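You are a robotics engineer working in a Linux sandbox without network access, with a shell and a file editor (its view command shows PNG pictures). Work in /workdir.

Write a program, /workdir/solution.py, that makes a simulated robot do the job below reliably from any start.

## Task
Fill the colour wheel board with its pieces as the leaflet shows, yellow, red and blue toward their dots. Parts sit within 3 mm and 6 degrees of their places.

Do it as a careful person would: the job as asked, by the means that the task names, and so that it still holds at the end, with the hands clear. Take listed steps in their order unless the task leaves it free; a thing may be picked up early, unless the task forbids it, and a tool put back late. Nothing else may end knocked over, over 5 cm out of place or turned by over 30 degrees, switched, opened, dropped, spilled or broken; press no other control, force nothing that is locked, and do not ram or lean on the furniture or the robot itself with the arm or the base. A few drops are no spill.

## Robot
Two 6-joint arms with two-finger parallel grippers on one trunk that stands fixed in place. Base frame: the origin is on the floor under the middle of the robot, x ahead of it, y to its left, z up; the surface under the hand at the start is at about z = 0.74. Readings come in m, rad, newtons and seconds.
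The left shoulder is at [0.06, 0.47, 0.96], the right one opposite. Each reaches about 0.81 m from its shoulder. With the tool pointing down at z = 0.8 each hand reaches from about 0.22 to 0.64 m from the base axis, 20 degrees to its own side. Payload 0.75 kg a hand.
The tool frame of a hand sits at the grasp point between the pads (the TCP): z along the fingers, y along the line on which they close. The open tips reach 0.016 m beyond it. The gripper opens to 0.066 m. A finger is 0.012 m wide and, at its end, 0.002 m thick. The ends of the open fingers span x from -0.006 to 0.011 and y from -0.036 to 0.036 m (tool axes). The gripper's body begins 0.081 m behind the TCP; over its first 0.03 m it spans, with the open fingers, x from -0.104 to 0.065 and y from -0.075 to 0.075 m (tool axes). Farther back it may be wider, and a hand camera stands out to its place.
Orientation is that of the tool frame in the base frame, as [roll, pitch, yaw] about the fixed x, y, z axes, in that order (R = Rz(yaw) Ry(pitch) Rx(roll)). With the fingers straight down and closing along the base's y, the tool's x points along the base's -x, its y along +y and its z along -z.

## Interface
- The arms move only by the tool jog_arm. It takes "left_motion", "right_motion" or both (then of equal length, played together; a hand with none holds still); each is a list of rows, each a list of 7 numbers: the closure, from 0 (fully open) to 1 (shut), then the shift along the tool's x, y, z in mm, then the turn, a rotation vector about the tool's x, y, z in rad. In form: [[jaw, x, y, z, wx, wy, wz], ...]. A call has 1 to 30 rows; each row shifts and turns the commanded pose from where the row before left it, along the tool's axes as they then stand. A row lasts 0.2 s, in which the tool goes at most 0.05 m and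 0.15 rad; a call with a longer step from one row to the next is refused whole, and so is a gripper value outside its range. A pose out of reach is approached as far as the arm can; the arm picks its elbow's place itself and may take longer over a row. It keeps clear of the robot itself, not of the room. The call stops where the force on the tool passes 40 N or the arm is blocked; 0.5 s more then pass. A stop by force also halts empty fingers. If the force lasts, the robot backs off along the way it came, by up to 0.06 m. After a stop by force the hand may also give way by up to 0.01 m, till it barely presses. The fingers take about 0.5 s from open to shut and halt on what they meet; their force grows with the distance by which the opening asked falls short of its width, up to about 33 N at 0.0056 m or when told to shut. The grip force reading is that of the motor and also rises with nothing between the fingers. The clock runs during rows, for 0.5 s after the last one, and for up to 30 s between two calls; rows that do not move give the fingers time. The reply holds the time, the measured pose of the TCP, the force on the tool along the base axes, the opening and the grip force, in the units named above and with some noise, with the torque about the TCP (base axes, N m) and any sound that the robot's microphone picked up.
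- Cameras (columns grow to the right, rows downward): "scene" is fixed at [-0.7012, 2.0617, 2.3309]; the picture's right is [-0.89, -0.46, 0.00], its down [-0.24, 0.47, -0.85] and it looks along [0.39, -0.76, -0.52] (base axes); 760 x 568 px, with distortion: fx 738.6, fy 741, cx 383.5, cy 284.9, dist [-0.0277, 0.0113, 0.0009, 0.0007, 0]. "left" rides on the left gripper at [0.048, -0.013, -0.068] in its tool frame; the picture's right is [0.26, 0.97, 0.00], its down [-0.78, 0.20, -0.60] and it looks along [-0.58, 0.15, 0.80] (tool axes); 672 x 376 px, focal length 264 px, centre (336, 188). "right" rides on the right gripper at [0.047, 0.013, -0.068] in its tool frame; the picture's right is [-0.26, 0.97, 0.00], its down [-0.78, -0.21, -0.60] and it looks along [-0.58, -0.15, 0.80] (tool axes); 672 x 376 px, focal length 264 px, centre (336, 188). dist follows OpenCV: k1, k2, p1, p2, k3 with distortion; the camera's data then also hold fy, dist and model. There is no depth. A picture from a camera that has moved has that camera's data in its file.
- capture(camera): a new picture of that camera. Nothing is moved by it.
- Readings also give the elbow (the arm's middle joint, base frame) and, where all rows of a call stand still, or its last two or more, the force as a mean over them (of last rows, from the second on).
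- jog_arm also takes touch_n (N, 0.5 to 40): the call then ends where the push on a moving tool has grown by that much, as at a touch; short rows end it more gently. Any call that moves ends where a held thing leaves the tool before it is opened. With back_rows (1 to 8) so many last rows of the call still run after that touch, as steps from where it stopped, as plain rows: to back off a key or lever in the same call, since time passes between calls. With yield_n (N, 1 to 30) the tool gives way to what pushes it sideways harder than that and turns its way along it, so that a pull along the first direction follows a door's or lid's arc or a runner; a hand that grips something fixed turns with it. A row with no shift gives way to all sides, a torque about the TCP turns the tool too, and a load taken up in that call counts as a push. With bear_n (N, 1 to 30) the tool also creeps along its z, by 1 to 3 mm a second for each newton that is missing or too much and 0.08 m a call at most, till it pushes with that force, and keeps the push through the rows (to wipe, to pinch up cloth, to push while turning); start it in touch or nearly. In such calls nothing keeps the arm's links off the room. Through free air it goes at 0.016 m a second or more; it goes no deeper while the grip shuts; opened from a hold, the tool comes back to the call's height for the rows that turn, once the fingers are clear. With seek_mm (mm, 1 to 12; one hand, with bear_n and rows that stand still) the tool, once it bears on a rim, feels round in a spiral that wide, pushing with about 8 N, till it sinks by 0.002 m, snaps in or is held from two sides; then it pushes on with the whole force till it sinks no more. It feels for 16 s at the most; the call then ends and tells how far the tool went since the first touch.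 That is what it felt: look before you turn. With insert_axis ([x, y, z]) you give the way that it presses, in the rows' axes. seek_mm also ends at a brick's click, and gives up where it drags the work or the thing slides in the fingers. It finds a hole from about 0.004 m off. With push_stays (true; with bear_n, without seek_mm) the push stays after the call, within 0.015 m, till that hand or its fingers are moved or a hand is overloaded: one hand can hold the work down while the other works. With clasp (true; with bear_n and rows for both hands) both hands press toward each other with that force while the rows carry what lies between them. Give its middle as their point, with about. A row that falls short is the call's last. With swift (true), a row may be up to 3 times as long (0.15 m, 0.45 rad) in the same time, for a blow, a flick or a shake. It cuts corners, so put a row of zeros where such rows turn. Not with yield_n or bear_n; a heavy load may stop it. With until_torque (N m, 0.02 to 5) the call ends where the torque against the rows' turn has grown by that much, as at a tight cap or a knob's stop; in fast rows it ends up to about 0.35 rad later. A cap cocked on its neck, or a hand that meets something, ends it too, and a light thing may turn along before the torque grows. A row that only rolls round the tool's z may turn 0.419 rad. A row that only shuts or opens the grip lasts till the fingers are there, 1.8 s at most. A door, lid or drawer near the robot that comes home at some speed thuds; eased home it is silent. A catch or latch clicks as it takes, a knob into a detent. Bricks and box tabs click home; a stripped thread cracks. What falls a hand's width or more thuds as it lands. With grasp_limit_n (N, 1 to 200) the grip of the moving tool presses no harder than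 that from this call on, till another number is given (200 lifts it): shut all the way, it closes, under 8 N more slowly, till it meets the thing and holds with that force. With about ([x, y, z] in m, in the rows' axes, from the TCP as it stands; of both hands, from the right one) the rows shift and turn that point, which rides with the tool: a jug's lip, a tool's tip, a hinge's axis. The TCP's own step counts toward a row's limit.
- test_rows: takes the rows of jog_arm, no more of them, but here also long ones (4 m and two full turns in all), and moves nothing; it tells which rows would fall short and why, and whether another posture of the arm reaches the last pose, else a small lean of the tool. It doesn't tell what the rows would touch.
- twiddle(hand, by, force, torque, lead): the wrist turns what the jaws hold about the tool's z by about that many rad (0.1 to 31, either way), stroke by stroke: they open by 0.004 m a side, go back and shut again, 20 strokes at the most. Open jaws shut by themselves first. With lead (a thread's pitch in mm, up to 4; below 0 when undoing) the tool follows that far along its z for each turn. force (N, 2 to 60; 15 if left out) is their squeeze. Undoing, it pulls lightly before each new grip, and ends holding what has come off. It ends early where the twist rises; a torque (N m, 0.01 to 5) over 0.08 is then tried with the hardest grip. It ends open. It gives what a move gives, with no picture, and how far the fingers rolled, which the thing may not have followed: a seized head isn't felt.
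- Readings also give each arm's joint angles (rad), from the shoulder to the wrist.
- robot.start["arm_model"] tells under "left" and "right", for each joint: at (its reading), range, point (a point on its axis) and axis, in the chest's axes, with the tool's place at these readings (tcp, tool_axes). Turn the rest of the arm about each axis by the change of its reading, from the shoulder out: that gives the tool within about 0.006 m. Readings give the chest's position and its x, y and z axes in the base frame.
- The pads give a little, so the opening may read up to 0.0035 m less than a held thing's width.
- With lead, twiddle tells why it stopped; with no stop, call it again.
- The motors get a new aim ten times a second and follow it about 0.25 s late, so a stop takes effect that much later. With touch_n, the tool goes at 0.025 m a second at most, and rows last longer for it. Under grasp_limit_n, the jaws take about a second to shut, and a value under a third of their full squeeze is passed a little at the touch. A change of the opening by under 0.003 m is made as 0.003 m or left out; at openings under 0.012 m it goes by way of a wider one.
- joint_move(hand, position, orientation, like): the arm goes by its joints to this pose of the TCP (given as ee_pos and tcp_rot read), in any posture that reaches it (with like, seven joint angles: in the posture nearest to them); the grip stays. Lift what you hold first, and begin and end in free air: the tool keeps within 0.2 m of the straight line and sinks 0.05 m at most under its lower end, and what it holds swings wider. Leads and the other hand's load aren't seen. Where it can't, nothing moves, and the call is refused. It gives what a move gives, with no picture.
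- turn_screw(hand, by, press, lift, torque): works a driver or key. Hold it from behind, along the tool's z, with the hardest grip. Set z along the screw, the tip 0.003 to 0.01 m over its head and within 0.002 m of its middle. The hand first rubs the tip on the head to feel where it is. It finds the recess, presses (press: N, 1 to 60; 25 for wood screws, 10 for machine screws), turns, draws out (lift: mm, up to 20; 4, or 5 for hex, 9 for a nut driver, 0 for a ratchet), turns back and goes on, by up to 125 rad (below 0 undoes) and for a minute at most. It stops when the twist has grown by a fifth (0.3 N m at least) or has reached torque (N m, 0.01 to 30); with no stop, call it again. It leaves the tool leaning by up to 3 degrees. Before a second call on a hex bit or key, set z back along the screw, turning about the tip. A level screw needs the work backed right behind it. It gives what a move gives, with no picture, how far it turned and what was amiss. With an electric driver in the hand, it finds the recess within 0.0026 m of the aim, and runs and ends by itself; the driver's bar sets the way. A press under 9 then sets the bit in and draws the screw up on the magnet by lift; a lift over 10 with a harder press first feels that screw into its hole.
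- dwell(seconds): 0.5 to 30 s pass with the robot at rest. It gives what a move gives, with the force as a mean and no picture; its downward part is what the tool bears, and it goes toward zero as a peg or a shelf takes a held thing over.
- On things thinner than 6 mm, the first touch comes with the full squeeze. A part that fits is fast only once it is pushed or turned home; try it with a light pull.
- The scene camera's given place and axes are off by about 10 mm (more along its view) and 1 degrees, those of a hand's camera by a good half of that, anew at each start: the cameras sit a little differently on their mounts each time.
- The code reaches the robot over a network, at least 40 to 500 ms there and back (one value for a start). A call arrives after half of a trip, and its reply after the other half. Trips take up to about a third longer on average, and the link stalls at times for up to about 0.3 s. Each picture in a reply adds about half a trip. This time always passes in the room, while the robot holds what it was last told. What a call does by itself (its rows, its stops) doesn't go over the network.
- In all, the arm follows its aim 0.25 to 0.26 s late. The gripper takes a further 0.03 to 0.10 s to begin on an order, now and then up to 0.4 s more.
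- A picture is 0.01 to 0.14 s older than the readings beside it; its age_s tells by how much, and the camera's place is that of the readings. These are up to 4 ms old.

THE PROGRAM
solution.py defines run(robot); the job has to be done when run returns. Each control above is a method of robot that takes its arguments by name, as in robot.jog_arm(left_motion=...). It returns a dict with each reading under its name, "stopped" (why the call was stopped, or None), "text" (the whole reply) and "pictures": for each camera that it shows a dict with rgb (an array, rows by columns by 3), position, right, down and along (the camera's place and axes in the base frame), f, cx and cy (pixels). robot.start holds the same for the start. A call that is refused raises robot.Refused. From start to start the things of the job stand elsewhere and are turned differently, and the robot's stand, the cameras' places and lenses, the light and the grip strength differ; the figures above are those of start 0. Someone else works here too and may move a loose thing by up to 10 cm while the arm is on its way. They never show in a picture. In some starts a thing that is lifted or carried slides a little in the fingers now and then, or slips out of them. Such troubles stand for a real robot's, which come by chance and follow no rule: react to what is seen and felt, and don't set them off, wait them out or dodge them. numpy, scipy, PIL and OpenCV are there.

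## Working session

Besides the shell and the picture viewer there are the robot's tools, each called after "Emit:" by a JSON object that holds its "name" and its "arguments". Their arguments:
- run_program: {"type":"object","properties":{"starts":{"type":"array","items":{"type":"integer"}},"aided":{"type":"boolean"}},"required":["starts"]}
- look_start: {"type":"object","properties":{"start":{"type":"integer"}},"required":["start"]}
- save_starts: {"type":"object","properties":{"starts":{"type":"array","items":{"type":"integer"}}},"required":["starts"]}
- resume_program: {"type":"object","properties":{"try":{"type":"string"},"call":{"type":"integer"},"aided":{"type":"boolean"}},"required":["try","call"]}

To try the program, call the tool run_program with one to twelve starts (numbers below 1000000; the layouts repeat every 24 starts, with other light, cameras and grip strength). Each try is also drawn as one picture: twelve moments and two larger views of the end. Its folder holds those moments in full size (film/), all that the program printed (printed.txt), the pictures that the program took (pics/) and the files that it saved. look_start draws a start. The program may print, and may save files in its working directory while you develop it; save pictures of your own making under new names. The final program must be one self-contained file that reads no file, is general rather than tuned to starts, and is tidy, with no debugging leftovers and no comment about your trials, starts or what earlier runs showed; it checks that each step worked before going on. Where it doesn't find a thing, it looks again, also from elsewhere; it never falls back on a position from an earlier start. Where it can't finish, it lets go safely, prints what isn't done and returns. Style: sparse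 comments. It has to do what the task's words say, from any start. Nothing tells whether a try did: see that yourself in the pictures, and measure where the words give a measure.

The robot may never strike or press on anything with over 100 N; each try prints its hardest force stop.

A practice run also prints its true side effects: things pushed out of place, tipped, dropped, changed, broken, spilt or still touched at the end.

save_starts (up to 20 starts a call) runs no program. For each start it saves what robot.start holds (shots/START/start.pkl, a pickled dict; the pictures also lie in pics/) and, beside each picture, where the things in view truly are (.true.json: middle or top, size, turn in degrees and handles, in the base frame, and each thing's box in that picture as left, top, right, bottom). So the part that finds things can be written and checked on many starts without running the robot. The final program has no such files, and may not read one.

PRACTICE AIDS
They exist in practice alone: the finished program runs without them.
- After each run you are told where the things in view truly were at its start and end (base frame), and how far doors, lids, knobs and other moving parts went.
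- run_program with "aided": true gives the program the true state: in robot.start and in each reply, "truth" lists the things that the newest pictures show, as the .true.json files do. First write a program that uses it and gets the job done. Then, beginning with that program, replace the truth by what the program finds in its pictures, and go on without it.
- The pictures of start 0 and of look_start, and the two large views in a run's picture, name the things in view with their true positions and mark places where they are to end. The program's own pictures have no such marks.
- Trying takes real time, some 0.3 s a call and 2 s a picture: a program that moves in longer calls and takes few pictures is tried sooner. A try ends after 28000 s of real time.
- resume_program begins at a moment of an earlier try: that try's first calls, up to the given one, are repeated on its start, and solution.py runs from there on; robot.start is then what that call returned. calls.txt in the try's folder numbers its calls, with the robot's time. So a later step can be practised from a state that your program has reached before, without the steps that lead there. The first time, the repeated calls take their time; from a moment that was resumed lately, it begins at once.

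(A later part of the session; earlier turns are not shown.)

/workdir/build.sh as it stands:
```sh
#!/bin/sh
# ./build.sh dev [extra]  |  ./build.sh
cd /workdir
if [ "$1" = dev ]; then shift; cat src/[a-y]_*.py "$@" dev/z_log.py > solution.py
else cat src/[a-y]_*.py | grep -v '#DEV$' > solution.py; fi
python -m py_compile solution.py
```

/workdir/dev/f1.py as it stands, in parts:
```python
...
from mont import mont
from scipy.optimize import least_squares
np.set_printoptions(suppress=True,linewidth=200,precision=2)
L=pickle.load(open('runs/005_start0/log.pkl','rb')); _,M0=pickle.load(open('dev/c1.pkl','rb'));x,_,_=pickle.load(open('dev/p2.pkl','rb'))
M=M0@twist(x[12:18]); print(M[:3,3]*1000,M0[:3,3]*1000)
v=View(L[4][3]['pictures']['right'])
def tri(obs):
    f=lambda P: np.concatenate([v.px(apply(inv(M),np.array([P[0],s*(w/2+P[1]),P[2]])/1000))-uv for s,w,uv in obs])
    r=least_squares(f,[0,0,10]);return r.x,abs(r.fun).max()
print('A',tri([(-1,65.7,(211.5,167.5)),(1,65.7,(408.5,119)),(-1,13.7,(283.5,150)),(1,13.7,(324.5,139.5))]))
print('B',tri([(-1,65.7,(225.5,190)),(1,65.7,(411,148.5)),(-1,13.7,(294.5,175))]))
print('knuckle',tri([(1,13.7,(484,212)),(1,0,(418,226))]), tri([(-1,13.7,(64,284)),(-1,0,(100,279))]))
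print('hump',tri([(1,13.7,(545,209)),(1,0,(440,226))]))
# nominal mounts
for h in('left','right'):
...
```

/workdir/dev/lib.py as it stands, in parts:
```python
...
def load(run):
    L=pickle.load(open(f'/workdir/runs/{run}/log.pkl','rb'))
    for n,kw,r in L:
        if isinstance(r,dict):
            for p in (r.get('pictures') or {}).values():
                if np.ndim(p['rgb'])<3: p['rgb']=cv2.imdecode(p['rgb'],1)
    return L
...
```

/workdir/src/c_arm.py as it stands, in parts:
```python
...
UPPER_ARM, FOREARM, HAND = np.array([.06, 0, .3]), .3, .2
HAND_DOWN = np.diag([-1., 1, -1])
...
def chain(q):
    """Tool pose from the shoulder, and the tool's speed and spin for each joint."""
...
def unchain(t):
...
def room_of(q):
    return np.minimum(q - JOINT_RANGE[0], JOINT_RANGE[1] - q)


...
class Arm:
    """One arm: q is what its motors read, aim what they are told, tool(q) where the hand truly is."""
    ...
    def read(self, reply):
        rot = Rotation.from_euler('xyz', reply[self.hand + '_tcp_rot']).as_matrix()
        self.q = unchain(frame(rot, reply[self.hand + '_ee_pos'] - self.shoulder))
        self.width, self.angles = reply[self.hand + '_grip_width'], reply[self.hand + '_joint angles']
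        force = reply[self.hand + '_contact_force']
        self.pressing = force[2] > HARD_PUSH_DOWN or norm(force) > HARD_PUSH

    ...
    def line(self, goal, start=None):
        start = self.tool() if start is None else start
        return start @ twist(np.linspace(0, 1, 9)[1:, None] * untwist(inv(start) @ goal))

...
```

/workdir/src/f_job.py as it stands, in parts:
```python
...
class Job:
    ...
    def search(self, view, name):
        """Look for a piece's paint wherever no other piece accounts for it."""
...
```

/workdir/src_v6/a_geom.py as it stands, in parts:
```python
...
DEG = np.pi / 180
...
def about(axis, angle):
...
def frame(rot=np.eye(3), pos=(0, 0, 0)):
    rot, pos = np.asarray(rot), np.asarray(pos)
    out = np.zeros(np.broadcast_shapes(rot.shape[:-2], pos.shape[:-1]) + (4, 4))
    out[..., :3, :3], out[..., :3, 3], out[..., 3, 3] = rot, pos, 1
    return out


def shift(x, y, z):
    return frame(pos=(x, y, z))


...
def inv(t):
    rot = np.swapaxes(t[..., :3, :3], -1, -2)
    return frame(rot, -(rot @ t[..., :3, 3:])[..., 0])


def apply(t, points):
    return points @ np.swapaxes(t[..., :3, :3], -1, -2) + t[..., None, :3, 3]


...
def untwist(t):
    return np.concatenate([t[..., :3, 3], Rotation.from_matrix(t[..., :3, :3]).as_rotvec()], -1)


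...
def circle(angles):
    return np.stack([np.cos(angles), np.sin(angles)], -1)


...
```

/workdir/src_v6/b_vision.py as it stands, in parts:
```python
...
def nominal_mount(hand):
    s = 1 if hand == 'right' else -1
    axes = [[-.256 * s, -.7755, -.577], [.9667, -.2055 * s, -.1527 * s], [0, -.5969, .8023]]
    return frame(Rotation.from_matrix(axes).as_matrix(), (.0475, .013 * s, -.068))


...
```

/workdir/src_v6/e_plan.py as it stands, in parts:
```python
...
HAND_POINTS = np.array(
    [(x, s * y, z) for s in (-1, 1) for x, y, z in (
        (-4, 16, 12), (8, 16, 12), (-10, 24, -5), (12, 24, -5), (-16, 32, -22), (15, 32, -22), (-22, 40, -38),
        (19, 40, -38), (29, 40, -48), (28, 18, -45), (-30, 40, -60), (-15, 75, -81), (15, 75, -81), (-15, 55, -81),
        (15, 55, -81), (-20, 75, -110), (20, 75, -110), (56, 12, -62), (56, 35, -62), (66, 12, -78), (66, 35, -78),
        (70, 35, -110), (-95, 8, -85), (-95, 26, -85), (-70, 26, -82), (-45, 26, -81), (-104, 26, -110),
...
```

Emit:
{"name": "run_program", "arguments": {"starts": [2900,2172], "aided": true}}

```text
start 2900: the program ran to its end; ended at 1050 s after 547 calls; force stops 0; side effects: none; picture: runs/024_start2900/film.png
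truly, at the start (base frame, m): yellow segment middle [0.494, 0.322, 0.752], turned 114.0 degrees; amber segment middle [0.314, 0.209, 0.753], turned 99.0 degrees; orange segment middle [0.416, 0.15, 0.752], turned -58.0 degrees; vermilion segment middle [0.372, -0.394, 0.753], turned -36.0 degrees; red segment middle [0.551, -0.157, 0.752], turned -104.0 degrees; magenta segment middle [0.374, -0.257, 0.753], turned 69.0 degrees; violet segment middle [0.29, -0.453, 0.752], turned -13.0 degrees; indigo segment middle [0.314, 0.343, 0.753], turned -139.0 degrees; blue segment middle [0.309, -0.091, 0.752], turned 162.0 degrees; turquoise segment middle [0.408, 0.248, 0.753], turned -164.0 degrees; green segment middle [0.457, -0.34, 0.752], turned 87.0 degrees; lime segment middle [0.303, 0.13, 0.753], turned 73.0 degrees; yellow kite middle [0.625, 0.287, 0.752], turned 72.0 degrees; red kite middle [0.41, 0.43, 0.752], turned -105.0 degrees; blue kite middle [0.524, 0.18, 0.752], turned -25.0 degrees; orange triangle middle [0.471, -0.441, 0.752], turned -49.0 degrees
truly, at the end (base frame, m): yellow segment middle [0.538, 0.0, 0.768], turned -90.0 degrees; amber segment middle [0.526, -0.046, 0.769], turned -120.0 degrees; orange segment middle [0.491, -0.08, 0.768], turned -150.0 degrees; vermilion segment middle [0.445, -0.093, 0.769], turned 180.0 degrees; red segment middle [0.398, -0.081, 0.768], turned 150.0 degrees; magenta segment middle [0.365, -0.047, 0.769], turned 120.0 degrees; violet segment middle [0.352, 0.0, 0.768], turned 90.0 degrees; indigo segment middle [0.365, 0.047, 0.769], turned 60.0 degrees; blue segment middle [0.398, 0.08, 0.768], turned 30.0 degrees; turquoise segment middle [0.445, 0.093, 0.769], turned 0.0 degrees; green segment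 middle [0.491, 0.08, 0.768], turned -30.0 degrees; lime segment middle [0.525, 0.046, 0.769], turned -60.0 degrees; yellow kite middle [0.481, 0.001, 0.768], turned -90.0 degrees; red kite middle [0.426, -0.032, 0.768], turned 150.0 degrees; blue kite middle [0.426, 0.031, 0.768], turned 30.0 degrees; orange triangle middle [0.472, -0.047, 0.768], turned -150.0 degrees
All 18 pieces lie in their places.
calls 548 sim 1049.8 real 1551 cpu 90 MB 364

start 2172: the program ran to its end; ended at 1206 s after 650 calls; force stops 0; side effects: none; picture: runs/024_start2172/film.png
truly, at the start (base frame, m): yellow segment middle [0.696, 0.373, 0.752], turned -93.0 degrees; amber segment middle [0.35, 0.295, 0.753], turned -106.0 degrees; orange segment middle [0.421, 0.232, 0.752], turned -109.0 degrees; vermilion segment middle [0.449, -0.383, 0.753], turned -72.0 degrees; red segment middle [0.369, -0.301, 0.752], turned 88.0 degrees; magenta segment middle [0.353, -0.056, 0.753], turned -82.0 degrees; violet segment middle [0.481, -0.466, 0.752], turned -2.0 degrees; indigo segment middle [0.354, 0.494, 0.753], turned 98.0 degrees; blue segment middle [0.428, -0.108, 0.752], turned -2.0 degrees; turquoise segment middle [0.368, 0.398, 0.753], turned -92.0 degrees; green segment middle [0.679, -0.419, 0.752], turned 52.0 degrees; lime segment middle [0.439, 0.445, 0.753], turned -10.0 degrees; yellow kite middle [0.433, 0.322, 0.752], turned 1.0 degrees; red kite middle [0.526, 0.404, 0.752], turned -103.0 degrees; blue kite middle [0.57, 0.252, 0.752], turned -139.0 degrees; orange triangle middle [0.531, -0.307, 0.752], turned 2.0 degrees
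truly, at the end (base frame, m): yellow segment middle [0.588, 0.05, 0.768], turned -90.0 degrees; amber segment middle [0.576, 0.004, 0.769], turned -120.0 degrees; orange segment middle [0.542, -0.03, 0.768], turned -150.0 degrees; vermilion segment middle [0.495, -0.044, 0.769], turned -180.0 degrees; red segment middle [0.448, -0.03, 0.768], turned 150.0 degrees; magenta segment middle [0.415, 0.003, 0.769], turned 120.0 degrees; violet segment middle [0.402, 0.05, 0.768], turned 90.0 degrees; indigo segment middle [0.415, 0.096, 0.769], turned 60.0 degrees; blue segment middle [0.448, 0.13, 0.768], turned 29.0 degrees; turquoise segment middle [0.495, 0.143, 0.769], turned 0.0 degrees; green segment middle [0.541, 0.131, 0.768], turned -30.0 degrees; lime segment middle [0.576, 0.096, 0.769], turned -60.0 degrees; yellow kite middle [0.531, 0.05, 0.768], turned -90.0 degrees; red kite middle [0.476, 0.019, 0.768], turned 150.0 degrees; blue kite middle [0.477, 0.08, 0.768], turned 30.0 degrees; orange triangle middle [0.523, 0.003, 0.768], turned -150.0 degrees
Green triangle: it is not where it was.
Green triangle: it is not where it was.
Green triangle: it is not where it was.
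Orange triangle: it is not where it was.
Yellow segment: it does not lie as it should in its pocket.
Yellow segment: it does not lie as it did.
Orange segment: it is not where it was.
Amber segment: it is not where it was.
All 18 pieces lie in their places.
calls 651 sim 1205.6 real 1778 cpu 120 MB 321
```

```bash
cd /workdir && grep -n -A8 "^def nominal_mount" src/b_vision.py && cat > dev/post.py <<'EOF'
import sys, os, json, pickle, numpy as np
src = ''.join(l for f in sorted(os.listdir('src')) if f.endswith('.py') for l in open('src/' + f) if not l.rstrip().endswith('#DEV'))
exec(src)
np.set_printoptions(suppress=True, linewidth=200, precision=3)
run = 'runs/' + sys.argv[1]
caps = [int(l.split()[0]) for l in open(run + '/calls.txt') if 'capture' in l]
pics = sorted(p for p in os.listdir(run + '/pics') if p.endswith('json') and not p.startswith('000'))
st = pickle.load(open('runs/' + sys.argv[4] + '/log.pkl', 'rb'))[0][2]
for c, p in zip(caps, pics):
    if int(sys.argv[2]) <= c <= int(sys.argv[3]):
        j = json.load(open(f'{run}/pics/{p}')); hand = p[4:-5]
        sh = np.array(st['chest position']) + st['arm_model'][hand]['point'][1]
        cam = frame(np.array([j['right'], j['down'], j['along']]).T, j['position'])
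        tool = cam @ inv(nominal_mount(hand))
        q = unchain(shift(*-sh) @ tool)
        print(c, hand, tool[:3, 3], 'z', tool[:3, 2], 'q', q, 'wrist', (tool[:3, 3] - HAND * tool[:3, 2]))
print(sh)
EOF
OMP_NUM_THREADS=1 python dev/post.py 023_start2900 155 270 024_start2900; grep -n "plan.*yellow', 'kite" runs/024_start2900/notes.txt
```

```text
16:def nominal_mount(hand):
17-    s = 1 if hand == 'right' else -1
18-    axes = [[-.256 * s, -.7755, -.577], [.9667, -.2055 * s, -.1527 * s], [0, -.5969, .8023]]
19-    return frame(Rotation.from_matrix(axes).as_matrix(), (.0475, .013 * s, -.068))
20-
21-
22-def body_hull(kind):
23-    return np.vstack([lift(OUTLINE[kind], z) for z in (0, -THICK)])
24-
157 left [ 0.429 -0.027  0.836] z [ 0.237 -0.177 -0.955] q [-0.963  0.896  0.923  0.109  1.039 -0.225] wrist [0.381 0.008 1.027]
159 left [0.611 0.304 0.809] z [ 0.107 -0.102 -0.989] q [-0.268  0.866  1.052 -0.079  1.094 -2.454] wrist [0.59  0.325 1.007]
164 left [0.627 0.285 0.833] z [ 0.097 -0.107 -0.99 ] q [-0.29   0.935  0.832 -0.078  1.252 -2.481] wrist [0.607 0.307 1.031]
167 left [0.298 0.056 0.786] z [ 0.084  0.184 -0.979] q [-1.113  0.742  1.384  0.172  1.151  0.82 ] wrist [0.282 0.02  0.982]
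173 right [0.26  0.063 0.8  ] z [ 0.447 -0.019 -0.894] q [ 1.367  0.905  1.073 -0.509  1.137 -1.618] wrist [0.171 0.067 0.979]
183 left [0.301 0.067 0.817] z [-0.275 -0.296 -0.915] q [-0.861  0.574  1.638 -0.517  0.948  1.808] wrist [0.356 0.126 1.   ]
188 left [0.296 0.064 0.834] z [-0.278 -0.298 -0.913] q [-0.871  0.54   1.633 -0.509  0.979  1.784] wrist [0.352 0.124 1.017]
190 left [0.476 0.002 0.837] z [ 0.115 -0.301 -0.947] q [-0.804  0.919  0.882 -0.146  1.042  0.176] wrist [0.453 0.062 1.026]
192 left [0.476 0.001 0.811] z [ 0.119 -0.296 -0.948] q [-0.807  0.954  0.901 -0.143  0.989  0.17 ] wrist [0.453 0.06  1.   ]
202 left [0.47  0.006 0.832] z [ 0.274 -0.298 -0.914] q [-0.851  0.81   1.131  0.013  0.785  0.097] wrist [0.415 0.065 1.015]
204 left [0.455 0.07  0.888] z [ 0.037 -0.141 -0.989] q [-0.764  0.719  1.054 -0.08   1.245  0.733] wrist [0.447 0.099 1.086]
206 left [ 0.43  -0.005  0.892] z [ 0.011 -0.285 -0.958] q [-0.85   0.814  0.887 -0.193  1.22  -2.296] wrist [0.427 0.052 1.084]
208 left [0.389 0.017 0.889] z [ 0.193  0.021 -0.981] q [-1.006  0.742  1.015  0.182  1.302 -0.974] wrist [0.35  0.013 1.085]
210 left [0.453 0.02  0.865] z [ 0.186 -0.002 -0.983] q [-0.901  0.92   0.757  0.149  1.348 -0.681] wrist [0.416 0.021 1.062]
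212 left [ 0.31  -0.02   0.833] z [ 0.137  0.125 -0.983] q [-1.162  0.888  0.93   0.179  1.388  1.271] wrist [ 0.283 -0.045  1.029]
215 left [ 0.339 -0.     0.863] z [ 0.157  0.095 -0.983] q [-1.103  0.793  1.008  0.189  1.358 -1.811] wrist [ 0.307 -0.019  1.059]
217 left [ 0.303 -0.015  0.945] z [ 0.035  0.017 -0.999] q [-1.121  0.718  0.86   0.039  1.564 -1.942] wrist [ 0.296 -0.019  1.144]
219 left [0.286 0.04  1.005] z [-0.01 -0.14 -0.99] q [-1.054  0.364  1.259 -0.079  1.402 -3.033] wrist [0.288 0.068 1.203]
222 left [0.343 0.068 0.999] z [ 0.197 -0.066 -0.978] q [-1.012  0.351  1.307  0.137  1.324 -1.492] wrist [0.303 0.081 1.195]
224 left [0.291 0.083 0.992] z [ 0.078  0.013 -0.997] q [-1.066  0.307  1.387  0.076  1.422 -3.031] wrist [0.275 0.08  1.191]
227 left [0.343 0.175 0.959] z [ 0.221 -0.076 -0.972] q [-0.864  0.086  1.826  0.138  1.03  -0.677] wrist [0.299 0.19  1.153]
233 right [ 0.059 -0.288  0.958] z [ 0.23   0.15  -0.962] q [ 1.871 -0.626  2.496 -0.286  1.207 -3.065] wrist [ 0.013 -0.318  1.15 ]
237 right [ 0.119 -0.014  0.977] z [ 0.254 -0.125 -0.959] q [ 1.554  0.443  1.25  -0.259  1.573 -1.043] wrist [0.068 0.011 1.169]
240 right [ 0.115 -0.055  0.986] z [-0.069  0.027 -0.997] q [1.404 0.206 1.552 0.074 1.369 1.555] wrist [ 0.129 -0.061  1.186]
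243 left [ 0.306 -0.096  0.819] z [ 0.312 -0.09  -0.946] q [-1.248  0.999  0.788  0.294  1.178 -0.919] wrist [ 0.244 -0.078  1.008]
247 left [ 0.309 -0.096  0.836] z [ 0.32  -0.092 -0.943] q [-1.246  0.982  0.763  0.297  1.213 -0.909] wrist [ 0.245 -0.078  1.025]
249 left [0.398 0.083 0.832] z [-0.343  0.04  -0.938] q [-0.771  0.929  0.883 -0.212  1.613  1.935] wrist [0.467 0.075 1.02 ]
251 left [0.4   0.083 0.798] z [-0.334  0.041 -0.942] q [-0.771  0.972  0.916 -0.205  1.532  1.96 ] wrist [0.466 0.075 0.986]
258 left [0.399 0.082 0.829] z [-0.272 -0.119 -0.955] q [-0.748  0.795  1.143 -0.284  1.337  2.064] wrist [0.453 0.105 1.02 ]
261 right [0.341 0.107 0.821] z [ 0.153  0.143 -0.978] q [ 1.143  1.262  0.233 -0.08   1.451 -0.192] wrist [0.31  0.079 1.017]
266 right [ 0.526 -0.178  0.883] z [ 0.181 -0.031 -0.983] q [ 0.608  0.67   1.164 -0.14   1.178  0.61 ] wrist [ 0.489 -0.171  1.08 ]
268 right [ 0.553 -0.187  0.807] z [ 0.008  0.143 -0.99 ] q [0.478 0.884 1.022 0.135 1.166 2.031] wrist [ 0.551 -0.215  1.005]
[ 0.06 -0.47  0.96]
85:170 plan ('yellow', 'kite') left [  4.3  10.  330. ] True
90:184 plan ('yellow', 'kite') right [  1.9  25.  200. ] False
```

```bash
cd /workdir && cat > solution.py <<'EOF'
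def run(robot):
    print(robot.start['text'])
    print([k for k in robot.start])
    for rows in ([[0, 0, 0, -40, 0, 0, 0]] * 3, [[0, 40, 0, 0, 0, 0, 0]] * 5, [[0, -40, 0, 0, 0, 0, 0]] * 5, [[0, 0, 40, 0, 0, 0, 0]] * 5, [[0, 0, -40, 0, 0, 0, 0]] * 5):
        r = robot.test_rows(right_motion=rows)
        print(rows[0], {k: v for k, v in r.items() if k != 'truth'})
EOF
```

```text
(no output)
```

Emit:
{"name": "resume_program", "arguments": {"try": "023_start2900", "call": 181}}

```text
start 2900: the program ran to its end; ended at 348 s after 5 calls; force stops 0; side effects: none; picture: runs/025_start2900/film.png
truly, at the start (base frame, m): yellow segment middle [0.494, 0.322, 0.752], turned 114.0 degrees; amber segment middle [0.314, 0.209, 0.753], turned 99.0 degrees; orange segment middle [0.416, 0.15, 0.752], turned -58.0 degrees; vermilion segment middle [0.372, -0.394, 0.753], turned -36.0 degrees; red segment middle [0.551, -0.157, 0.752], turned -104.0 degrees; magenta segment middle [0.374, -0.257, 0.753], turned 69.0 degrees; violet segment middle [0.29, -0.453, 0.752], turned -13.0 degrees; indigo segment middle [0.314, 0.343, 0.753], turned -139.0 degrees; blue segment middle [0.309, -0.091, 0.752], turned 162.0 degrees; turquoise segment middle [0.408, 0.248, 0.753], turned -164.0 degrees; green segment middle [0.457, -0.34, 0.752], turned 87.0 degrees; lime segment middle [0.303, 0.13, 0.753], turned 73.0 degrees; yellow kite middle [0.625, 0.287, 0.752], turned 72.0 degrees; red kite middle [0.41, 0.43, 0.752], turned -105.0 degrees; blue kite middle [0.524, 0.18, 0.752], turned -25.0 degrees; orange triangle middle [0.471, -0.441, 0.752], turned -49.0 degrees
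truly, at the end (base frame, m): yellow segment middle [0.494, 0.322, 0.752], turned 114.0 degrees; amber segment middle [0.314, 0.209, 0.753], turned 99.0 degrees; orange segment middle [0.416, 0.15, 0.752], turned -58.0 degrees; vermilion segment middle [0.372, -0.394, 0.753], turned -36.0 degrees; red segment middle [0.551, -0.157, 0.752], turned -104.0 degrees; magenta segment middle [0.374, -0.257, 0.753], turned 69.0 degrees; violet segment middle [0.29, -0.453, 0.752], turned -13.0 degrees; indigo segment middle [0.314, 0.343, 0.753], turned -139.0 degrees; blue segment middle [0.309, -0.091, 0.752], turned 162.0 degrees; turquoise segment middle [0.408, 0.248, 0.753], turned -164.0 degrees; green segment middle [0.457, -0.34, 0.752], turned 87.0 degrees; lime segment middle [0.303, 0.13, 0.753], turned 73.0 degrees; yellow kite middle [0.297, 0.055, 0.752], turned -170.0 degrees; red kite middle [0.427, -0.031, 0.768], turned 150.0 degrees; blue kite middle [0.427, 0.032, 0.768], turned 29.0 degrees; orange triangle middle [0.472, -0.047, 0.768], turned -150.0 degrees
.02, 0.1]
right_grip_width: 0.0281
right_grasp_force: 0.0
right_joint angles: [1.531, 1.025, 0.0, 0.255, -0.494, 1.799, -1.738]
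right_elbow: [0.0711, -0.183, 1.065]
right hand out of reach, approached as far as the arm can: row 2 (row 2: the arm is stretched; short by 0.032 m and 0.035 rad)
right joints allow a turn about the tool's z of: [4.712, -1.222]
chest position: [-0.0, 0.0, 0.96]
chest axes: [[1.0, 0.0, 0.0], [0.0, 1.0, 0.0], [0.0, 0.0, 1.0]]
['stopped', 'text', 'time', 'left_ee_pos', 'left_tcp_rot', 'left_contact_force', 'left_wrist_torque', 'left_grip_width', 'left_grasp_force', 'left_joint angles', 'left_elbow', 'right_ee_pos', 'right_tcp_rot', 'right_contact_force', 'right_wrist_torque', 'right_grip_width', 'right_grasp_force', 'right_joint angles', 'right_elbow', 'right hand out of reach, approached as far as the arm can', "right joints allow a turn about the tool's z of", 'chest position', 'chest axes', 'pictures', 'arm_model']
[0, 0, 0, -40, 0, 0, 0] {'stopped': None, 'text': 'right hand would fall short: row 1, 2, 3 (row 1: the arm is stretched; short by 0.032 m and 0.0 rad; no clear posture reaches the last pose from here; it does with the tool turned by [0.471, 0.0, 0.244] rad about the base axes)', 'right hand would fall short': 'row 1, 2, 3 (row 1: the arm is stretched; short by 0.032 m and 0.0 rad; no clear posture reaches the last pose from here; it does with the tool turned by [0.471, 0.0, 0.244] rad about the base axes)', 'pictures': {}}
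[0, 40, 0, 0, 0, 0, 0] {'stopped': None, 'text': 'right hand would fall short: row 1, 2, 3, 4, 5 (row 1: the arm is stretched; short by 0.031 m and 0.0 rad; no clear posture reaches the last pose from here)', 'right hand would fall short': 'row 1, 2, 3, 4, 5 (row 1: the arm is stretched; short by 0.031 m and 0.0 rad; no clear posture reaches the last pose from here)', 'pictures': {}}
[0, -40, 0, 0, 0, 0, 0] {'stopped': None, 'text': 'every row is in reach', 'every row is in reach': '', 'pictures': {}}
[0, 0, 40, 0, 0, 0, 0] {'stopped': None, 'text': 'every row is in reach', 'every row is in reach': '', 'pictures': {}}
[0, 0, -40, 0, 0, 0, 0] {'stopped': None, 'text': 'right hand would fall short: row 1, 2, 3, 4, 5 (row 1: the arm is stretched; short by 0.039 m and 0.0 rad; no clear posture reaches the last pose from here)', 'right hand would fall short': 'row 1, 2, 3, 4, 5 (row 1: the arm is stretched; short by 0.039 m and 0.0 rad; no clear posture reaches the last pose from here)', 'pictures': {}}
```

```bash
cd /workdir && cat > dev/keys.py <<'EOF'
import pickle, sys, collections, re
C = collections.Counter()
for run in sys.argv[1:]:
    try: log = pickle.load(open(run + '/log.pkl', 'rb'))
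    except Exception: continue
    base = set(log[0][2]) | {'truth'}
    for k, (name, kw, r) in enumerate(log):
        if isinstance(r, str): print(run[5:], k, name, 'REFUSED', r[:150]); continue
        for key in set(r) - base:
            C[re.sub(r'[-\d.]+', '#', key)] += 1
            if 'reach' in key or 'short' in key or 'near' in str(r[key]): print(run[5:], k, key, r[key], len(kw.get('left_motion') or kw.get('right_motion') or []))
    del log
for k, v in C.most_common(): print(v, k)
EOF
python dev/keys.py runs/017_* runs/018_* runs/019_* runs/024_* | cut -c1-260 | tail -40; sed -n 84,104p runs/024_start2900/notes.txt | cut -c1-150
cat > solution.py <<'EOF'
def run(robot):
    for k, v in robot.start.items():
        if 'right' in k: print(k, v)
EOF
```

```text
4568 left joints allow a turn about the tool's z of
3695 right joints allow a turn about the tool's z of
2731 taken
889 right_mean force
889 left_mean force
100 stops so far
2 heard
1 stopped in row # (right hand)
1 stopped in row # (left hand)
170 truth ([0.426, -0.032, 0.768], 150.0, 0)
170 plan ('yellow', 'kite') left [  4.3  10.  330. ] True
173 pick 0.94/109 1 True 0.9354 0.5891 [ 0.  -0.7  1.3 -0.6  0.6  0. ]
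179 held 0.77/57 0.7653 [-0.2  0.2  0.1  0.1  0.   0.3] 11.6
181 held 0.75/56 0.7525 [-0.2 -0.   0.1  0.1  0.3 -0.6] 11.6
182 down [-0.7  1.7 -0.9  0.6  0.2 -0.3]
184 plan ('yellow', 'kite') right [  1.9  25.  200. ] False
188 pick 0.85/118 1 True 0.8491 -1.144 [-0.1 -1.4  0.4  0.  -0.3  0.3]
193 held 0.89/61 0.8888 [ 0.1 -0.1 -0.3 -0.1  0.  -0.4] 11.6
195 held 0.71/61 0.7132 [ 0.4  0.  -0.1 -0.  -0.1 -0.2] 11.6
195 board 0.90/451 303.2 [ 0.5 -0.4  0.4 -0.  -0.1 -0.1]
197 held 0.82/62 0.8245 [ 0.2 -0.   0.   0.  -0.1  0.2] 11.6
197 board 0.85/415 265.3 [-0.2 -0.   0.2  0.  -0.   0. ]
201 above [-1.6  0.2 10.7] [17.8 -0.  10.2 -0.2] []
202 entry [-5.2 -0.9  1.1] [ 9.  -0.5 11.2 -0.1] []
203 slid [ 1.5 -0.8  3.4] [10.3 -0.7 10.  -0. ] []
204 level [ 2.1 -0.3  0.6] [ 0.3 -0.1 -0.4  0.3] [0.945, 1.045, -0.355, 0.821]
206 rest [1.2 0.4 0.4] [ 0.4  0.4 -0.1  0. ] []
210 board 0.83/804 312 [-0.1 -0.3 -0.4 -0.  -0.1  0. ]
210 seated 0.3597 0.7597 [0.4 1.  0.1] 0.8646 [0.1 0.7 1.5 0.3 0.2 0.2]
210 truth ([0.481, 0.001, 0.768], -90.0, 0)
```

Emit:
{"name": "resume_program", "arguments": {"try": "023_start2900", "call": 172}}

```text
start 2900: the program ran to its end; ended at 337 s after 0 calls; force stops 0; side effects: none; picture: runs/026_start2900/film.png
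truly, at the start (base frame, m): yellow segment middle [0.494, 0.322, 0.752], turned 114.0 degrees; amber segment middle [0.314, 0.209, 0.753], turned 99.0 degrees; orange segment middle [0.416, 0.15, 0.752], turned -58.0 degrees; vermilion segment middle [0.372, -0.394, 0.753], turned -36.0 degrees; red segment middle [0.551, -0.157, 0.752], turned -104.0 degrees; magenta segment middle [0.374, -0.257, 0.753], turned 69.0 degrees; violet segment middle [0.29, -0.453, 0.752], turned -13.0 degrees; indigo segment middle [0.314, 0.343, 0.753], turned -139.0 degrees; blue segment middle [0.309, -0.091, 0.752], turned 162.0 degrees; turquoise segment middle [0.408, 0.248, 0.753], turned -164.0 degrees; green segment middle [0.457, -0.34, 0.752], turned 87.0 degrees; lime segment middle [0.303, 0.13, 0.753], turned 73.0 degrees; yellow kite middle [0.625, 0.287, 0.752], turned 72.0 degrees; red kite middle [0.41, 0.43, 0.752], turned -105.0 degrees; blue kite middle [0.524, 0.18, 0.752], turned -25.0 degrees; orange triangle middle [0.471, -0.441, 0.752], turned -49.0 degrees
truly, at the end (base frame, m): yellow segment middle [0.494, 0.322, 0.752], turned 114.0 degrees; amber segment middle [0.314, 0.209, 0.753], turned 99.0 degrees; orange segment middle [0.416, 0.15, 0.752], turned -58.0 degrees; vermilion segment middle [0.372, -0.394, 0.753], turned -36.0 degrees; red segment middle [0.551, -0.157, 0.752], turned -104.0 degrees; magenta segment middle [0.374, -0.257, 0.753], turned 69.0 degrees; violet segment middle [0.29, -0.453, 0.752], turned -13.0 degrees; indigo segment middle [0.314, 0.343, 0.753], turned -139.0 degrees; blue segment middle [0.309, -0.091, 0.752], turned 162.0 degrees; turquoise segment middle [0.408, 0.248, 0.753], turned -164.0 degrees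; green segment middle [0.457, -0.34, 0.752], turned 87.0 degrees; lime segment middle [0.303, 0.13, 0.753], turned 73.0 degrees; yellow kite middle [0.297, 0.055, 0.752], turned -170.0 degrees; red kite middle [0.427, -0.031, 0.768], turned 150.0 degrees; blue kite middle [0.427, 0.032, 0.768], turned 29.0 degrees; orange triangle middle [0.472, -0.047, 0.768], turned -150.0 degrees
right_ee_pos [0.2593, 0.062, 0.8015]
right_tcp_rot [3.092, -0.461, 0.066]
right_contact_force [-0.5, -1.5, 3.3]
right_wrist_torque [-0.28, 0.06, -0.19]
right_grip_width 0.0276
right_grasp_force 0.0
right_joint angles [1.368, 0.901, 0.0, 1.082, -0.51, 1.134, -1.614]
right_elbow [0.1151, -0.204, 1.1]
right joints allow a turn about the tool's z of [4.538, -1.396]
```

```bash
cd /workdir && python - <<'EOF'
import pickle, numpy as np
log = pickle.load(open('runs/024_start2900/log.pkl', 'rb'))
for k in range(185, 195):
    n, kw, r = log[k]
    print(k, n, len(kw.get('right_motion', [])), r['time'], r['right_ee_pos'], r['right_joint angles'], r['right_contact_force'])
print(log[187][2]['text'][:900])
EOF
```

```text
185 jog_arm 0 354.2 [0.3527, -0.5311, 1.0033] [-0.183, -0.173, 0.0, 1.955, -0.037, 1.368, -0.23] [1.0, 0.0, 0.5]
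186 jog_arm 17 358.6 [0.4168, -0.283, 0.8974] [0.62, 0.262, 0.0, 1.815, -0.319, 1.08, -1.559] [-8.5, -6.4, 1.5]
187 jog_arm 17 362.7 [0.2718, 0.0291, 0.7996] [1.232, 0.644, 0.0, 1.581, -0.332, 0.546, -2.594] [-1.7, -7.4, 5.0]Traceback (most recent call last):
  File "<stdin>", line 5, in <module>
KeyError: 'time'
```

Emit:
{"name": "resume_program", "arguments": {"try": "023_start2900", "call": 177}}

```text
start 2900: the program ran to its end; ended at 341 s after 0 calls; force stops 0; side effects: none; picture: runs/027_start2900/film.png
truly, at the start (base frame, m): yellow segment middle [0.494, 0.322, 0.752], turned 114.0 degrees; amber segment middle [0.314, 0.209, 0.753], turned 99.0 degrees; orange segment middle [0.416, 0.15, 0.752], turned -58.0 degrees; vermilion segment middle [0.372, -0.394, 0.753], turned -36.0 degrees; red segment middle [0.551, -0.157, 0.752], turned -104.0 degrees; magenta segment middle [0.374, -0.257, 0.753], turned 69.0 degrees; violet segment middle [0.29, -0.453, 0.752], turned -13.0 degrees; indigo segment middle [0.314, 0.343, 0.753], turned -139.0 degrees; blue segment middle [0.309, -0.091, 0.752], turned 162.0 degrees; turquoise segment middle [0.408, 0.248, 0.753], turned -164.0 degrees; green segment middle [0.457, -0.34, 0.752], turned 87.0 degrees; lime segment middle [0.303, 0.13, 0.753], turned 73.0 degrees; yellow kite middle [0.625, 0.287, 0.752], turned 72.0 degrees; red kite middle [0.41, 0.43, 0.752], turned -105.0 degrees; blue kite middle [0.524, 0.18, 0.752], turned -25.0 degrees; orange triangle middle [0.471, -0.441, 0.752], turned -49.0 degrees
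truly, at the end (base frame, m): yellow segment middle [0.494, 0.322, 0.752], turned 114.0 degrees; amber segment middle [0.314, 0.209, 0.753], turned 99.0 degrees; orange segment middle [0.416, 0.15, 0.752], turned -58.0 degrees; vermilion segment middle [0.372, -0.394, 0.753], turned -36.0 degrees; red segment middle [0.551, -0.157, 0.752], turned -104.0 degrees; magenta segment middle [0.374, -0.257, 0.753], turned 69.0 degrees; violet segment middle [0.29, -0.453, 0.752], turned -13.0 degrees; indigo segment middle [0.314, 0.343, 0.753], turned -139.0 degrees; blue segment middle [0.309, -0.091, 0.752], turned 162.0 degrees; turquoise segment middle [0.408, 0.248, 0.753], turned -164.0 degrees; green segment middle [0.457, -0.34, 0.752], turned 87.0 degrees; lime segment middle [0.303, 0.13, 0.753], turned 73.0 degrees; yellow kite middle [0.297, 0.055, 0.752], turned -170.0 degrees; red kite middle [0.427, -0.031, 0.768], turned 150.0 degrees; blue kite middle [0.427, 0.032, 0.768], turned 29.0 degrees; orange triangle middle [0.472, -0.047, 0.768], turned -150.0 degrees
right_ee_pos [0.2712, 0.0641, 0.7921]
right_tcp_rot [3.096, -0.464, 0.065]
right_contact_force [-3.8, -13.7, 2.9]
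right_wrist_torque [-0.14, 0.04, -0.11]
right_grip_width 0.0276
right_grasp_force 0.0
right_joint angles [1.349, 0.93, 0.0, 1.056, -0.515, 1.119, -1.628]
right_elbow [0.1211, -0.201, 1.091]
right hand out of reach, approached as far as the arm can row 1 (row 1: the arm would meet the robot's body; short by 0.016 m and 0.0 rad)
right joints allow a turn about the tool's z of [0.873, -0.873]
```

```bash
cd /workdir && cat src/a_geom.py > solution.py && cat src/b_vision.py src/c_arm.py | grep -v '#DEV$' >> solution.py && cat >> solution.py <<'EOF'

import pickle, re
def run(robot):
    rng = np.random.default_rng(0)
    out = []
    for hand, side in (('right', 1), ('left', -1)):
        arm = Arm(robot, hand)
        here = shift(*arm.shoulder) @ chain(arm.aim)[0]
        n = 0
        while n < 220:
            rot = about(2, rng.uniform(-np.pi, np.pi)) @ about(1, rng.uniform(-45, 45) * DEG) @ HAND_DOWN
            y, z = side * rng.uniform(-.25, .1), rng.choice([.765, .8, .83, .9, 1.])
            wrist = np.array([[x, y, z - HAND * rot[2, 2]] for x in np.linspace(.27, .07, 11)])
            tools = frame(rot, wrist + HAND * rot[:, 2])
            qs = unchain(shift(*-arm.shoulder) @ tools)
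            if room_of(qs).min() < -.05: continue
            way = chain(np.linspace(arm.aim, qs[0], 9)[1:])[0]
            poses = np.vstack([here[None], shift(*arm.shoulder) @ way, tools[-1:]])
            rows = np.c_[np.zeros(len(poses) - 1), untwist(inv(poses[:-1]) @ poses[1:]) * (1e3, 1e3, 1e3, 1, 1, 1)]
            try: text = robot.test_rows(**{hand + '_motion': rows.tolist()})['text']
            except robot.Refused as e: text = 'refused ' + str(e)
            out.append((hand, arm.shoulder, tools[0], tools[-1], text)); n += 1
    pickle.dump(out, open('probe.pkl', 'wb'))
    from collections import Counter
    print(Counter(re.sub(r'[-\d.]+ (m|rad)|; (no|an).*', '', o[-1]) for o in out).most_common(12))
EOF
```

```text
(no output)
```

Emit:
{"name": "resume_program", "arguments": {"try": "023_start2900", "call": 2, "aided": true}}

```text
start 2900: the program ran to its end; ended at 103 s after 442 calls; force stops 0; side effects: none; picture: runs/028_start2900/film.png
truly, at the start (base frame, m): yellow segment middle [0.494, 0.322, 0.752], turned 114.0 degrees; amber segment middle [0.314, 0.209, 0.753], turned 99.0 degrees; orange segment middle [0.416, 0.15, 0.752], turned -58.0 degrees; vermilion segment middle [0.372, -0.394, 0.753], turned -36.0 degrees; red segment middle [0.551, -0.157, 0.752], turned -104.0 degrees; magenta segment middle [0.374, -0.257, 0.753], turned 69.0 degrees; violet segment middle [0.29, -0.453, 0.752], turned -13.0 degrees; indigo segment middle [0.314, 0.343, 0.753], turned -139.0 degrees; blue segment middle [0.309, -0.091, 0.752], turned 162.0 degrees; turquoise segment middle [0.408, 0.248, 0.753], turned -164.0 degrees; green segment middle [0.457, -0.34, 0.752], turned 87.0 degrees; lime segment middle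 [0.303, 0.13, 0.753], turned 73.0 degrees; yellow kite middle [0.625, 0.287, 0.752], turned 72.0 degrees; red kite middle [0.41, 0.43, 0.752], turned -105.0 degrees; blue kite middle [0.524, 0.18, 0.752], turned -25.0 degrees; orange triangle middle [0.471, -0.441, 0.752], turned -49.0 degrees
truly, at the end (base frame, m): yellow segment middle [0.494, 0.322, 0.752], turned 114.0 degrees; amber segment middle [0.314, 0.209, 0.753], turned 99.0 degrees; orange segment middle [0.416, 0.15, 0.752], turned -58.0 degrees; vermilion segment middle [0.372, -0.394, 0.753], turned -36.0 degrees; red segment middle [0.551, -0.157, 0.752], turned -104.0 degrees; magenta segment middle [0.374, -0.257, 0.753], turned 69.0 degrees; violet segment middle [0.29, -0.453, 0.752], turned -13.0 degrees; indigo segment middle [0.314, 0.343, 0.753], turned -139.0 degrees; blue segment middle [0.309, -0.091, 0.752], turned 162.0 degrees; turquoise segment middle [0.408, 0.248, 0.753], turned -164.0 degrees; green segment middle [0.457, -0.34, 0.752], turned 87.0 degrees; lime segment middle [0.303, 0.13, 0.753], turned 73.0 degrees; yellow kite middle [0.625, 0.287, 0.752], turned 72.0 degrees; red kite middle [0.41, 0.43, 0.752], turned -105.0 degrees; blue kite middle [0.524, 0.18, 0.752], turned -25.0 degrees; orange triangle middle [0.471, -0.441, 0.752], turned -49.0 degrees
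[('every row is in reach', 165), ("right hand would fall short: row 9 (row 9: the arm would meet the robot's body; short by  and ", 104), ("left hand would fall short: row 9 (row 9: the arm would meet the robot's body; short by  and ", 99), ("left hand would fall short: row 8, 9 (row 8: the arm would meet the robot's body; short by  and ", 25), ("right hand would fall short: row 8, 9 (row 8: the arm would meet the robot's body; short by  and ", 16), ("right hand would fall short: row 7, 8, 9 (row 7: the arm would meet the robot's body; short by  and ", 15), ("left hand would fall short: row 7, 8, 9 (row 7: the arm would meet the robot's body; short by  and ", 15), ("right hand would fall short: row 6, 7, 8, 9 (row 6: the arm would meet the robot's body; short by  and ", 1)]
```

```bash
cd /workdir && ./build.sh && cat > dev/trunk.py <<'EOF'
import sys, os, re, pickle, numpy as np
exec(''.join(l for f in sorted(os.listdir('src')) if f.endswith('.py') for l in open('src/' + f) if not l.rstrip().endswith('#DEV')))
np.set_printoptions(suppress=True, linewidth=200, precision=3)
D = pickle.load(open('runs/028_start2900/probe.pkl', 'rb'))
B, F, X = [], [], []
for hand, sh, a, b, text in D:
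    m = re.search(r'short: row 9 \(.*short by ([\d.]+) m', text)
    if m: B.append((hand, sh, shift(float(m[1]), 0, 0) @ b))
    elif 'every' in text: F.append((hand, sh, b))
    else: X.append((hand, sh, a, text))
def pts(hand, sh, t):
    q = unchain(shift(*-sh) @ t)
    elbow = sh + about(2, q[0]) @ about(1, q[1]) @ UPPER_ARM
    wrist = t[:3, 3] - HAND * t[:3, 2]
    return elbow, wrist, apply(t, HAND_POINTS)
import matplotlib; matplotlib.use('Agg'); import matplotlib.pyplot as plt
fig, ax = plt.subplots(1, 3, figsize=(15, 5))
for S, mk in ((B, 'o'), (F, '.')):
    W = np.array([pts(*s)[1] * (1, 1 if s[0] == 'right' else -1, 1) for s in S])
    sc = ax[0].scatter(W[:, 0], W[:, 1], c=W[:, 2], marker=mk, vmin=.9, vmax=1.2)
    if S is B:
        ax[1].scatter(W[:, 0], W[:, 2], c=W[:, 1])
        H = np.array([(lambda p: p[p[:, 0].argmin()])(pts(*s)[2]) * (1, 1 if s[0] == 'right' else -1, 1) for s in S])
        ax[2].scatter(H[:, 0], H[:, 1], c=H[:, 2])
W = np.array([pts(*s[:3])[1] * (1, 1 if s[0] == 'right' else -1, 1) for s in X]); ax[0].scatter(W[:, 0], W[:, 1], c='r', marker='x')
plt.colorbar(sc); ax[0].set_title('wrist x,y (colour z)'); ax[1].set_title('wrist x,z (colour y)'); ax[2].set_title('rearmost hand point x,y')
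plt.savefig('v/a.png', dpi=85, bbox_inches='tight')
print(X[0][3])
EOF
OMP_NUM_THREADS=1 python dev/trunk.py
```

```text
Traceback (most recent call last):
  File "/workdir/dev/trunk.py", line 16, in <module>
    import matplotlib; matplotlib.use('Agg'); import matplotlib.pyplot as plt
    ^^^^^^^^^^^^^^^^^
ModuleNotFoundError: No module named 'matplotlib'
```

```bash
cd /workdir && python - <<'EOF'
s = open('dev/trunk.py').read()
s = s[:s.index('import matplotlib')] + '''
im = np.full((500, 1500, 3), 255, np.uint8)
def dot(k, u, v, c, r=3): cv2.circle(im, (int(k * 500 + 30 + u * 1400), int(470 - v * 1150)), r, c, -1)
def col(t): return tuple(int(x) for x in cv2.applyColorMap(np.uint8([[np.clip(t, 0, 1) * 255]]), cv2.COLORMAP_JET)[0, 0])
for k in range(3):
    for g in np.arange(0, .41, .05):
        cv2.line(im, (int(k * 500 + 30 + g * 1400), 0), (int(k * 500 + 30 + g * 1400), 470), (220,) * 3) if g < .31 else 0
        cv2.line(im, (k * 500 + 30, int(470 - g * 1150)), (k * 500 + 450, int(470 - g * 1150)), (220,) * 3)
mir = lambda s: (1, 1 if s[0] == 'right' else -1, 1)
for s in F: w = pts(*s)[1] * mir(s); dot(0, w[0], w[1] + .25, (150,) * 3, 2)
for s in X: w = pts(*s[:3])[1] * mir(s); dot(0, w[0], w[1] + .25, (0, 0, 0), 2)
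for s in B:
    e, w, h = pts(*s); w = w * mir(s); h = h[h[:, 0].argmin()] * mir(s)
    dot(0, w[0], w[1] + .25, col((w[2] - .9) / .3)); dot(1, w[0], w[2] - .85, col((w[1] + .25) / .35)); dot(2, h[0], h[1] + .25, col((h[2] - .8) / .35))
cv2.imwrite('v/a.png', im)
print(X[0][3])
'''
open('dev/trunk.py', 'w').write(s)
EOF
OMP_NUM_THREADS=1 python dev/trunk.py
```

```text
right hand would fall short: row 8, 9 (row 8: the arm would meet the robot's body; short by 0.034 m and 0.122 rad; no clear posture reaches the last pose from here)
```

View /workdir/v/a.png

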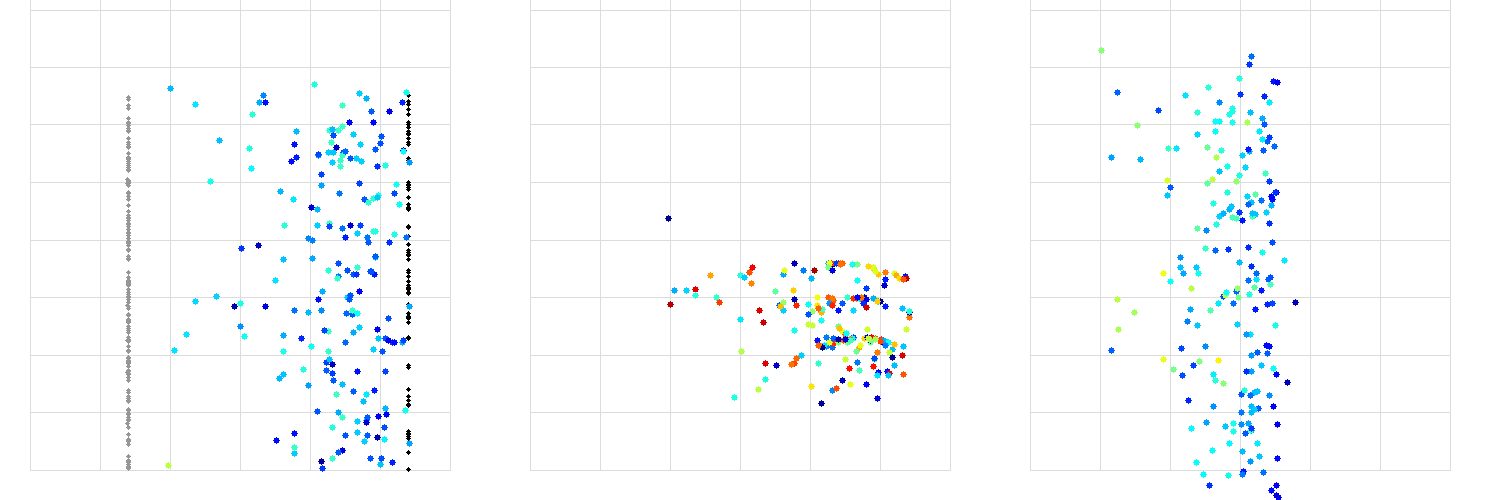

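```bash
cd /workdir && python - <<'EOF'
s = open('dev/trunk.py').read()
s = s[:s.index('im = np.full')] + '''
from scipy.optimize import least_squares
PB = np.array([pts(*s)[2] for s in B]); PF = np.array([pts(*s)[2] for s in F])
def dist(P, x0, z0):
    d = P[..., [0, 2]] - (x0, z0)
    return np.where((d > 0).any(-1), norm(np.maximum(d, 0), axis=-1), d.max(-1)).min(-1)
r = least_squares(lambda p: dist(PB, *p[:2]) - p[2], [.15, .82, .02], loss='soft_l1', f_scale=.003)
print(r.x, np.percentile(r.fun, [0, 5, 25, 50, 75, 95, 100]), 'free', np.sort(dist(PF, *r.x[:2]) - r.x[2])[:5])
for x0, z0 in ((.15, .8), (.16, .82), (.17, .84), (.18, .85), (.19, .86), (.2, .86)):
    print(x0, z0, np.percentile(dist(PB, x0, z0), [0, 5, 50, 95, 99, 100]))
for k in np.argsort(-r.fun)[:6]:
    t = B[k][2]; print(r.fun[k].round(3), t[:3, 3], 'z', t[:3, 2], 'x', t[:3, 0])
'''
open('dev/trunk2.py', 'w').write(s)
EOF
OMP_NUM_THREADS=1 python dev/trunk2.py; grep -n -A48 "^class Relief" src/*.py | cut -d- -f3- | cut -c1-140
```

```text
[ 0.234  0.886 -0.047] [-0.034 -0.015 -0.005  0.     0.004  0.008  0.049] free [-0.003  0.047  0.047  0.047  0.047]
0.15 0.8 [0.003 0.026 0.046 0.057 0.058 0.088]
0.16 0.82 [-0.009  0.01   0.027  0.039  0.04   0.068]
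0.17 0.84 [-0.019 -0.008  0.009  0.023  0.025  0.048]
0.18 0.85 [-0.029 -0.018 -0.002  0.01   0.014  0.038]
0.19 0.86 [-0.039 -0.028 -0.012 -0.     0.003  0.028]
0.2 0.86 [-0.049 -0.03  -0.017 -0.007 -0.006  0.028]
0.049 [0.113 0.352 0.9  ] z [ 0.072  0.533 -0.843] x [0.113 0.836 0.537]
0.01 [ 0.223 -0.263  0.83 ] z [ 0.037 -0.115 -0.993] x [-0.305  0.945 -0.121]
0.01 [ 0.222 -0.069  0.83 ] z [-0.135 -0.288 -0.948] x [-0.401 -0.859  0.318]
0.01 [0.224 0.116 0.83 ] z [ 0.056  0.196 -0.979] x [-0.268 -0.941 -0.204]
0.009 [0.22  0.047 0.83 ] z [-0.     0.007 -1.   ] x [ 0.017 -1.    -0.007]
0.009 [ 0.221 -0.061  0.83 ] z [-0.008  0.033 -0.999] x [-0.229  0.973  0.034]
src/d_scene.py:128:class Relief:
    """Heights of what stands on the table, widened by a margin."""
    CELL, CORNER = 3 * MM, np.array([-.3, -1.2])

    def __init__(self, board, pieces, leaflet):
        self.heights = np.full((500, 800), TABLE_Z, np.float32)
        self.fill(board, BOARD_HULL)
        for piece in sorted(pieces, key=lambda p: p.pose[2, 3]):
            self.fill(piece.pose, lift(OUTLINE[piece.kind]))
        for piece in pieces:
            self.fill(piece.pose, KNOB_HULL)
        self.heights = cv2.dilate(self.heights, cv2.getStructuringElement(cv2.MORPH_ELLIPSE, (5, 5)))
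        self.leaflet = leaflet

    def fill(self, pose, hull):
        points = apply(pose, hull)
        cells = cv2.convexHull(np.int32((points[:, :2] - self.CORNER)[:, ::-1] / self.CELL * 8))
        cv2.fillConvexPoly(self.heights, cells, float(points[:, 2].max()), cv2.LINE_8, 3)

    def under(self, points):
        cells = np.clip(np.int32((points[..., :2] - self.CORNER) / self.CELL + .5), 0, np.subtract(self.heights.shape, 1))
        return self.heights[cells[..., 0], cells[..., 1]]

    def clearance(self, points):
        return np.minimum(points[..., 2] - self.under(points), self.leaflet.distance(points) - .008).min(-1)


class Leaflet:
    """The leaflet leans back over its base; its frame lies in the middle of its foot line, x toward the back."""
    LEAN, WIDTH, LENGTH = 30 * DEG, .42, .305
    RISE, FACE = np.array([np.sin(LEAN), 0, np.cos(LEAN)]), np.array([-np.cos(LEAN), 0, np.sin(LEAN)])
    TOP = LENGTH * RISE

    def __init__(self, board, margin=0.):
        """Till the leaflet is located, a wide strip behind the board counts as taken up by it."""
        self.pose = flat(board.pose[:3, 3] + (RIM_R + .014 - margin, -.015, -BOARD_H), 0)
        self.half = self.WIDTH / 2 + .06 + margin / 2

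    @property
    def hull(self):
        return np.array([(x, y, z) for x, z in ((0, 0), self.TOP[::2], (self.TOP[0], 0)) for y in (-self.half, self.half)])

    def distance(self, points):
        points = apply(inv(self.pose), points)
        return np.max([points @ self.FACE, points[..., 2] - self.TOP[2], abs(points[..., 1]) - self.half], 0)

    def locate(self, views):
        """Place the leaflet by its eight printed wheels. False if these pictures do not show them."""
        moves = grid(span(.025, .005), span(.1, .004), span(4 * DEG, 2 * DEG))
```

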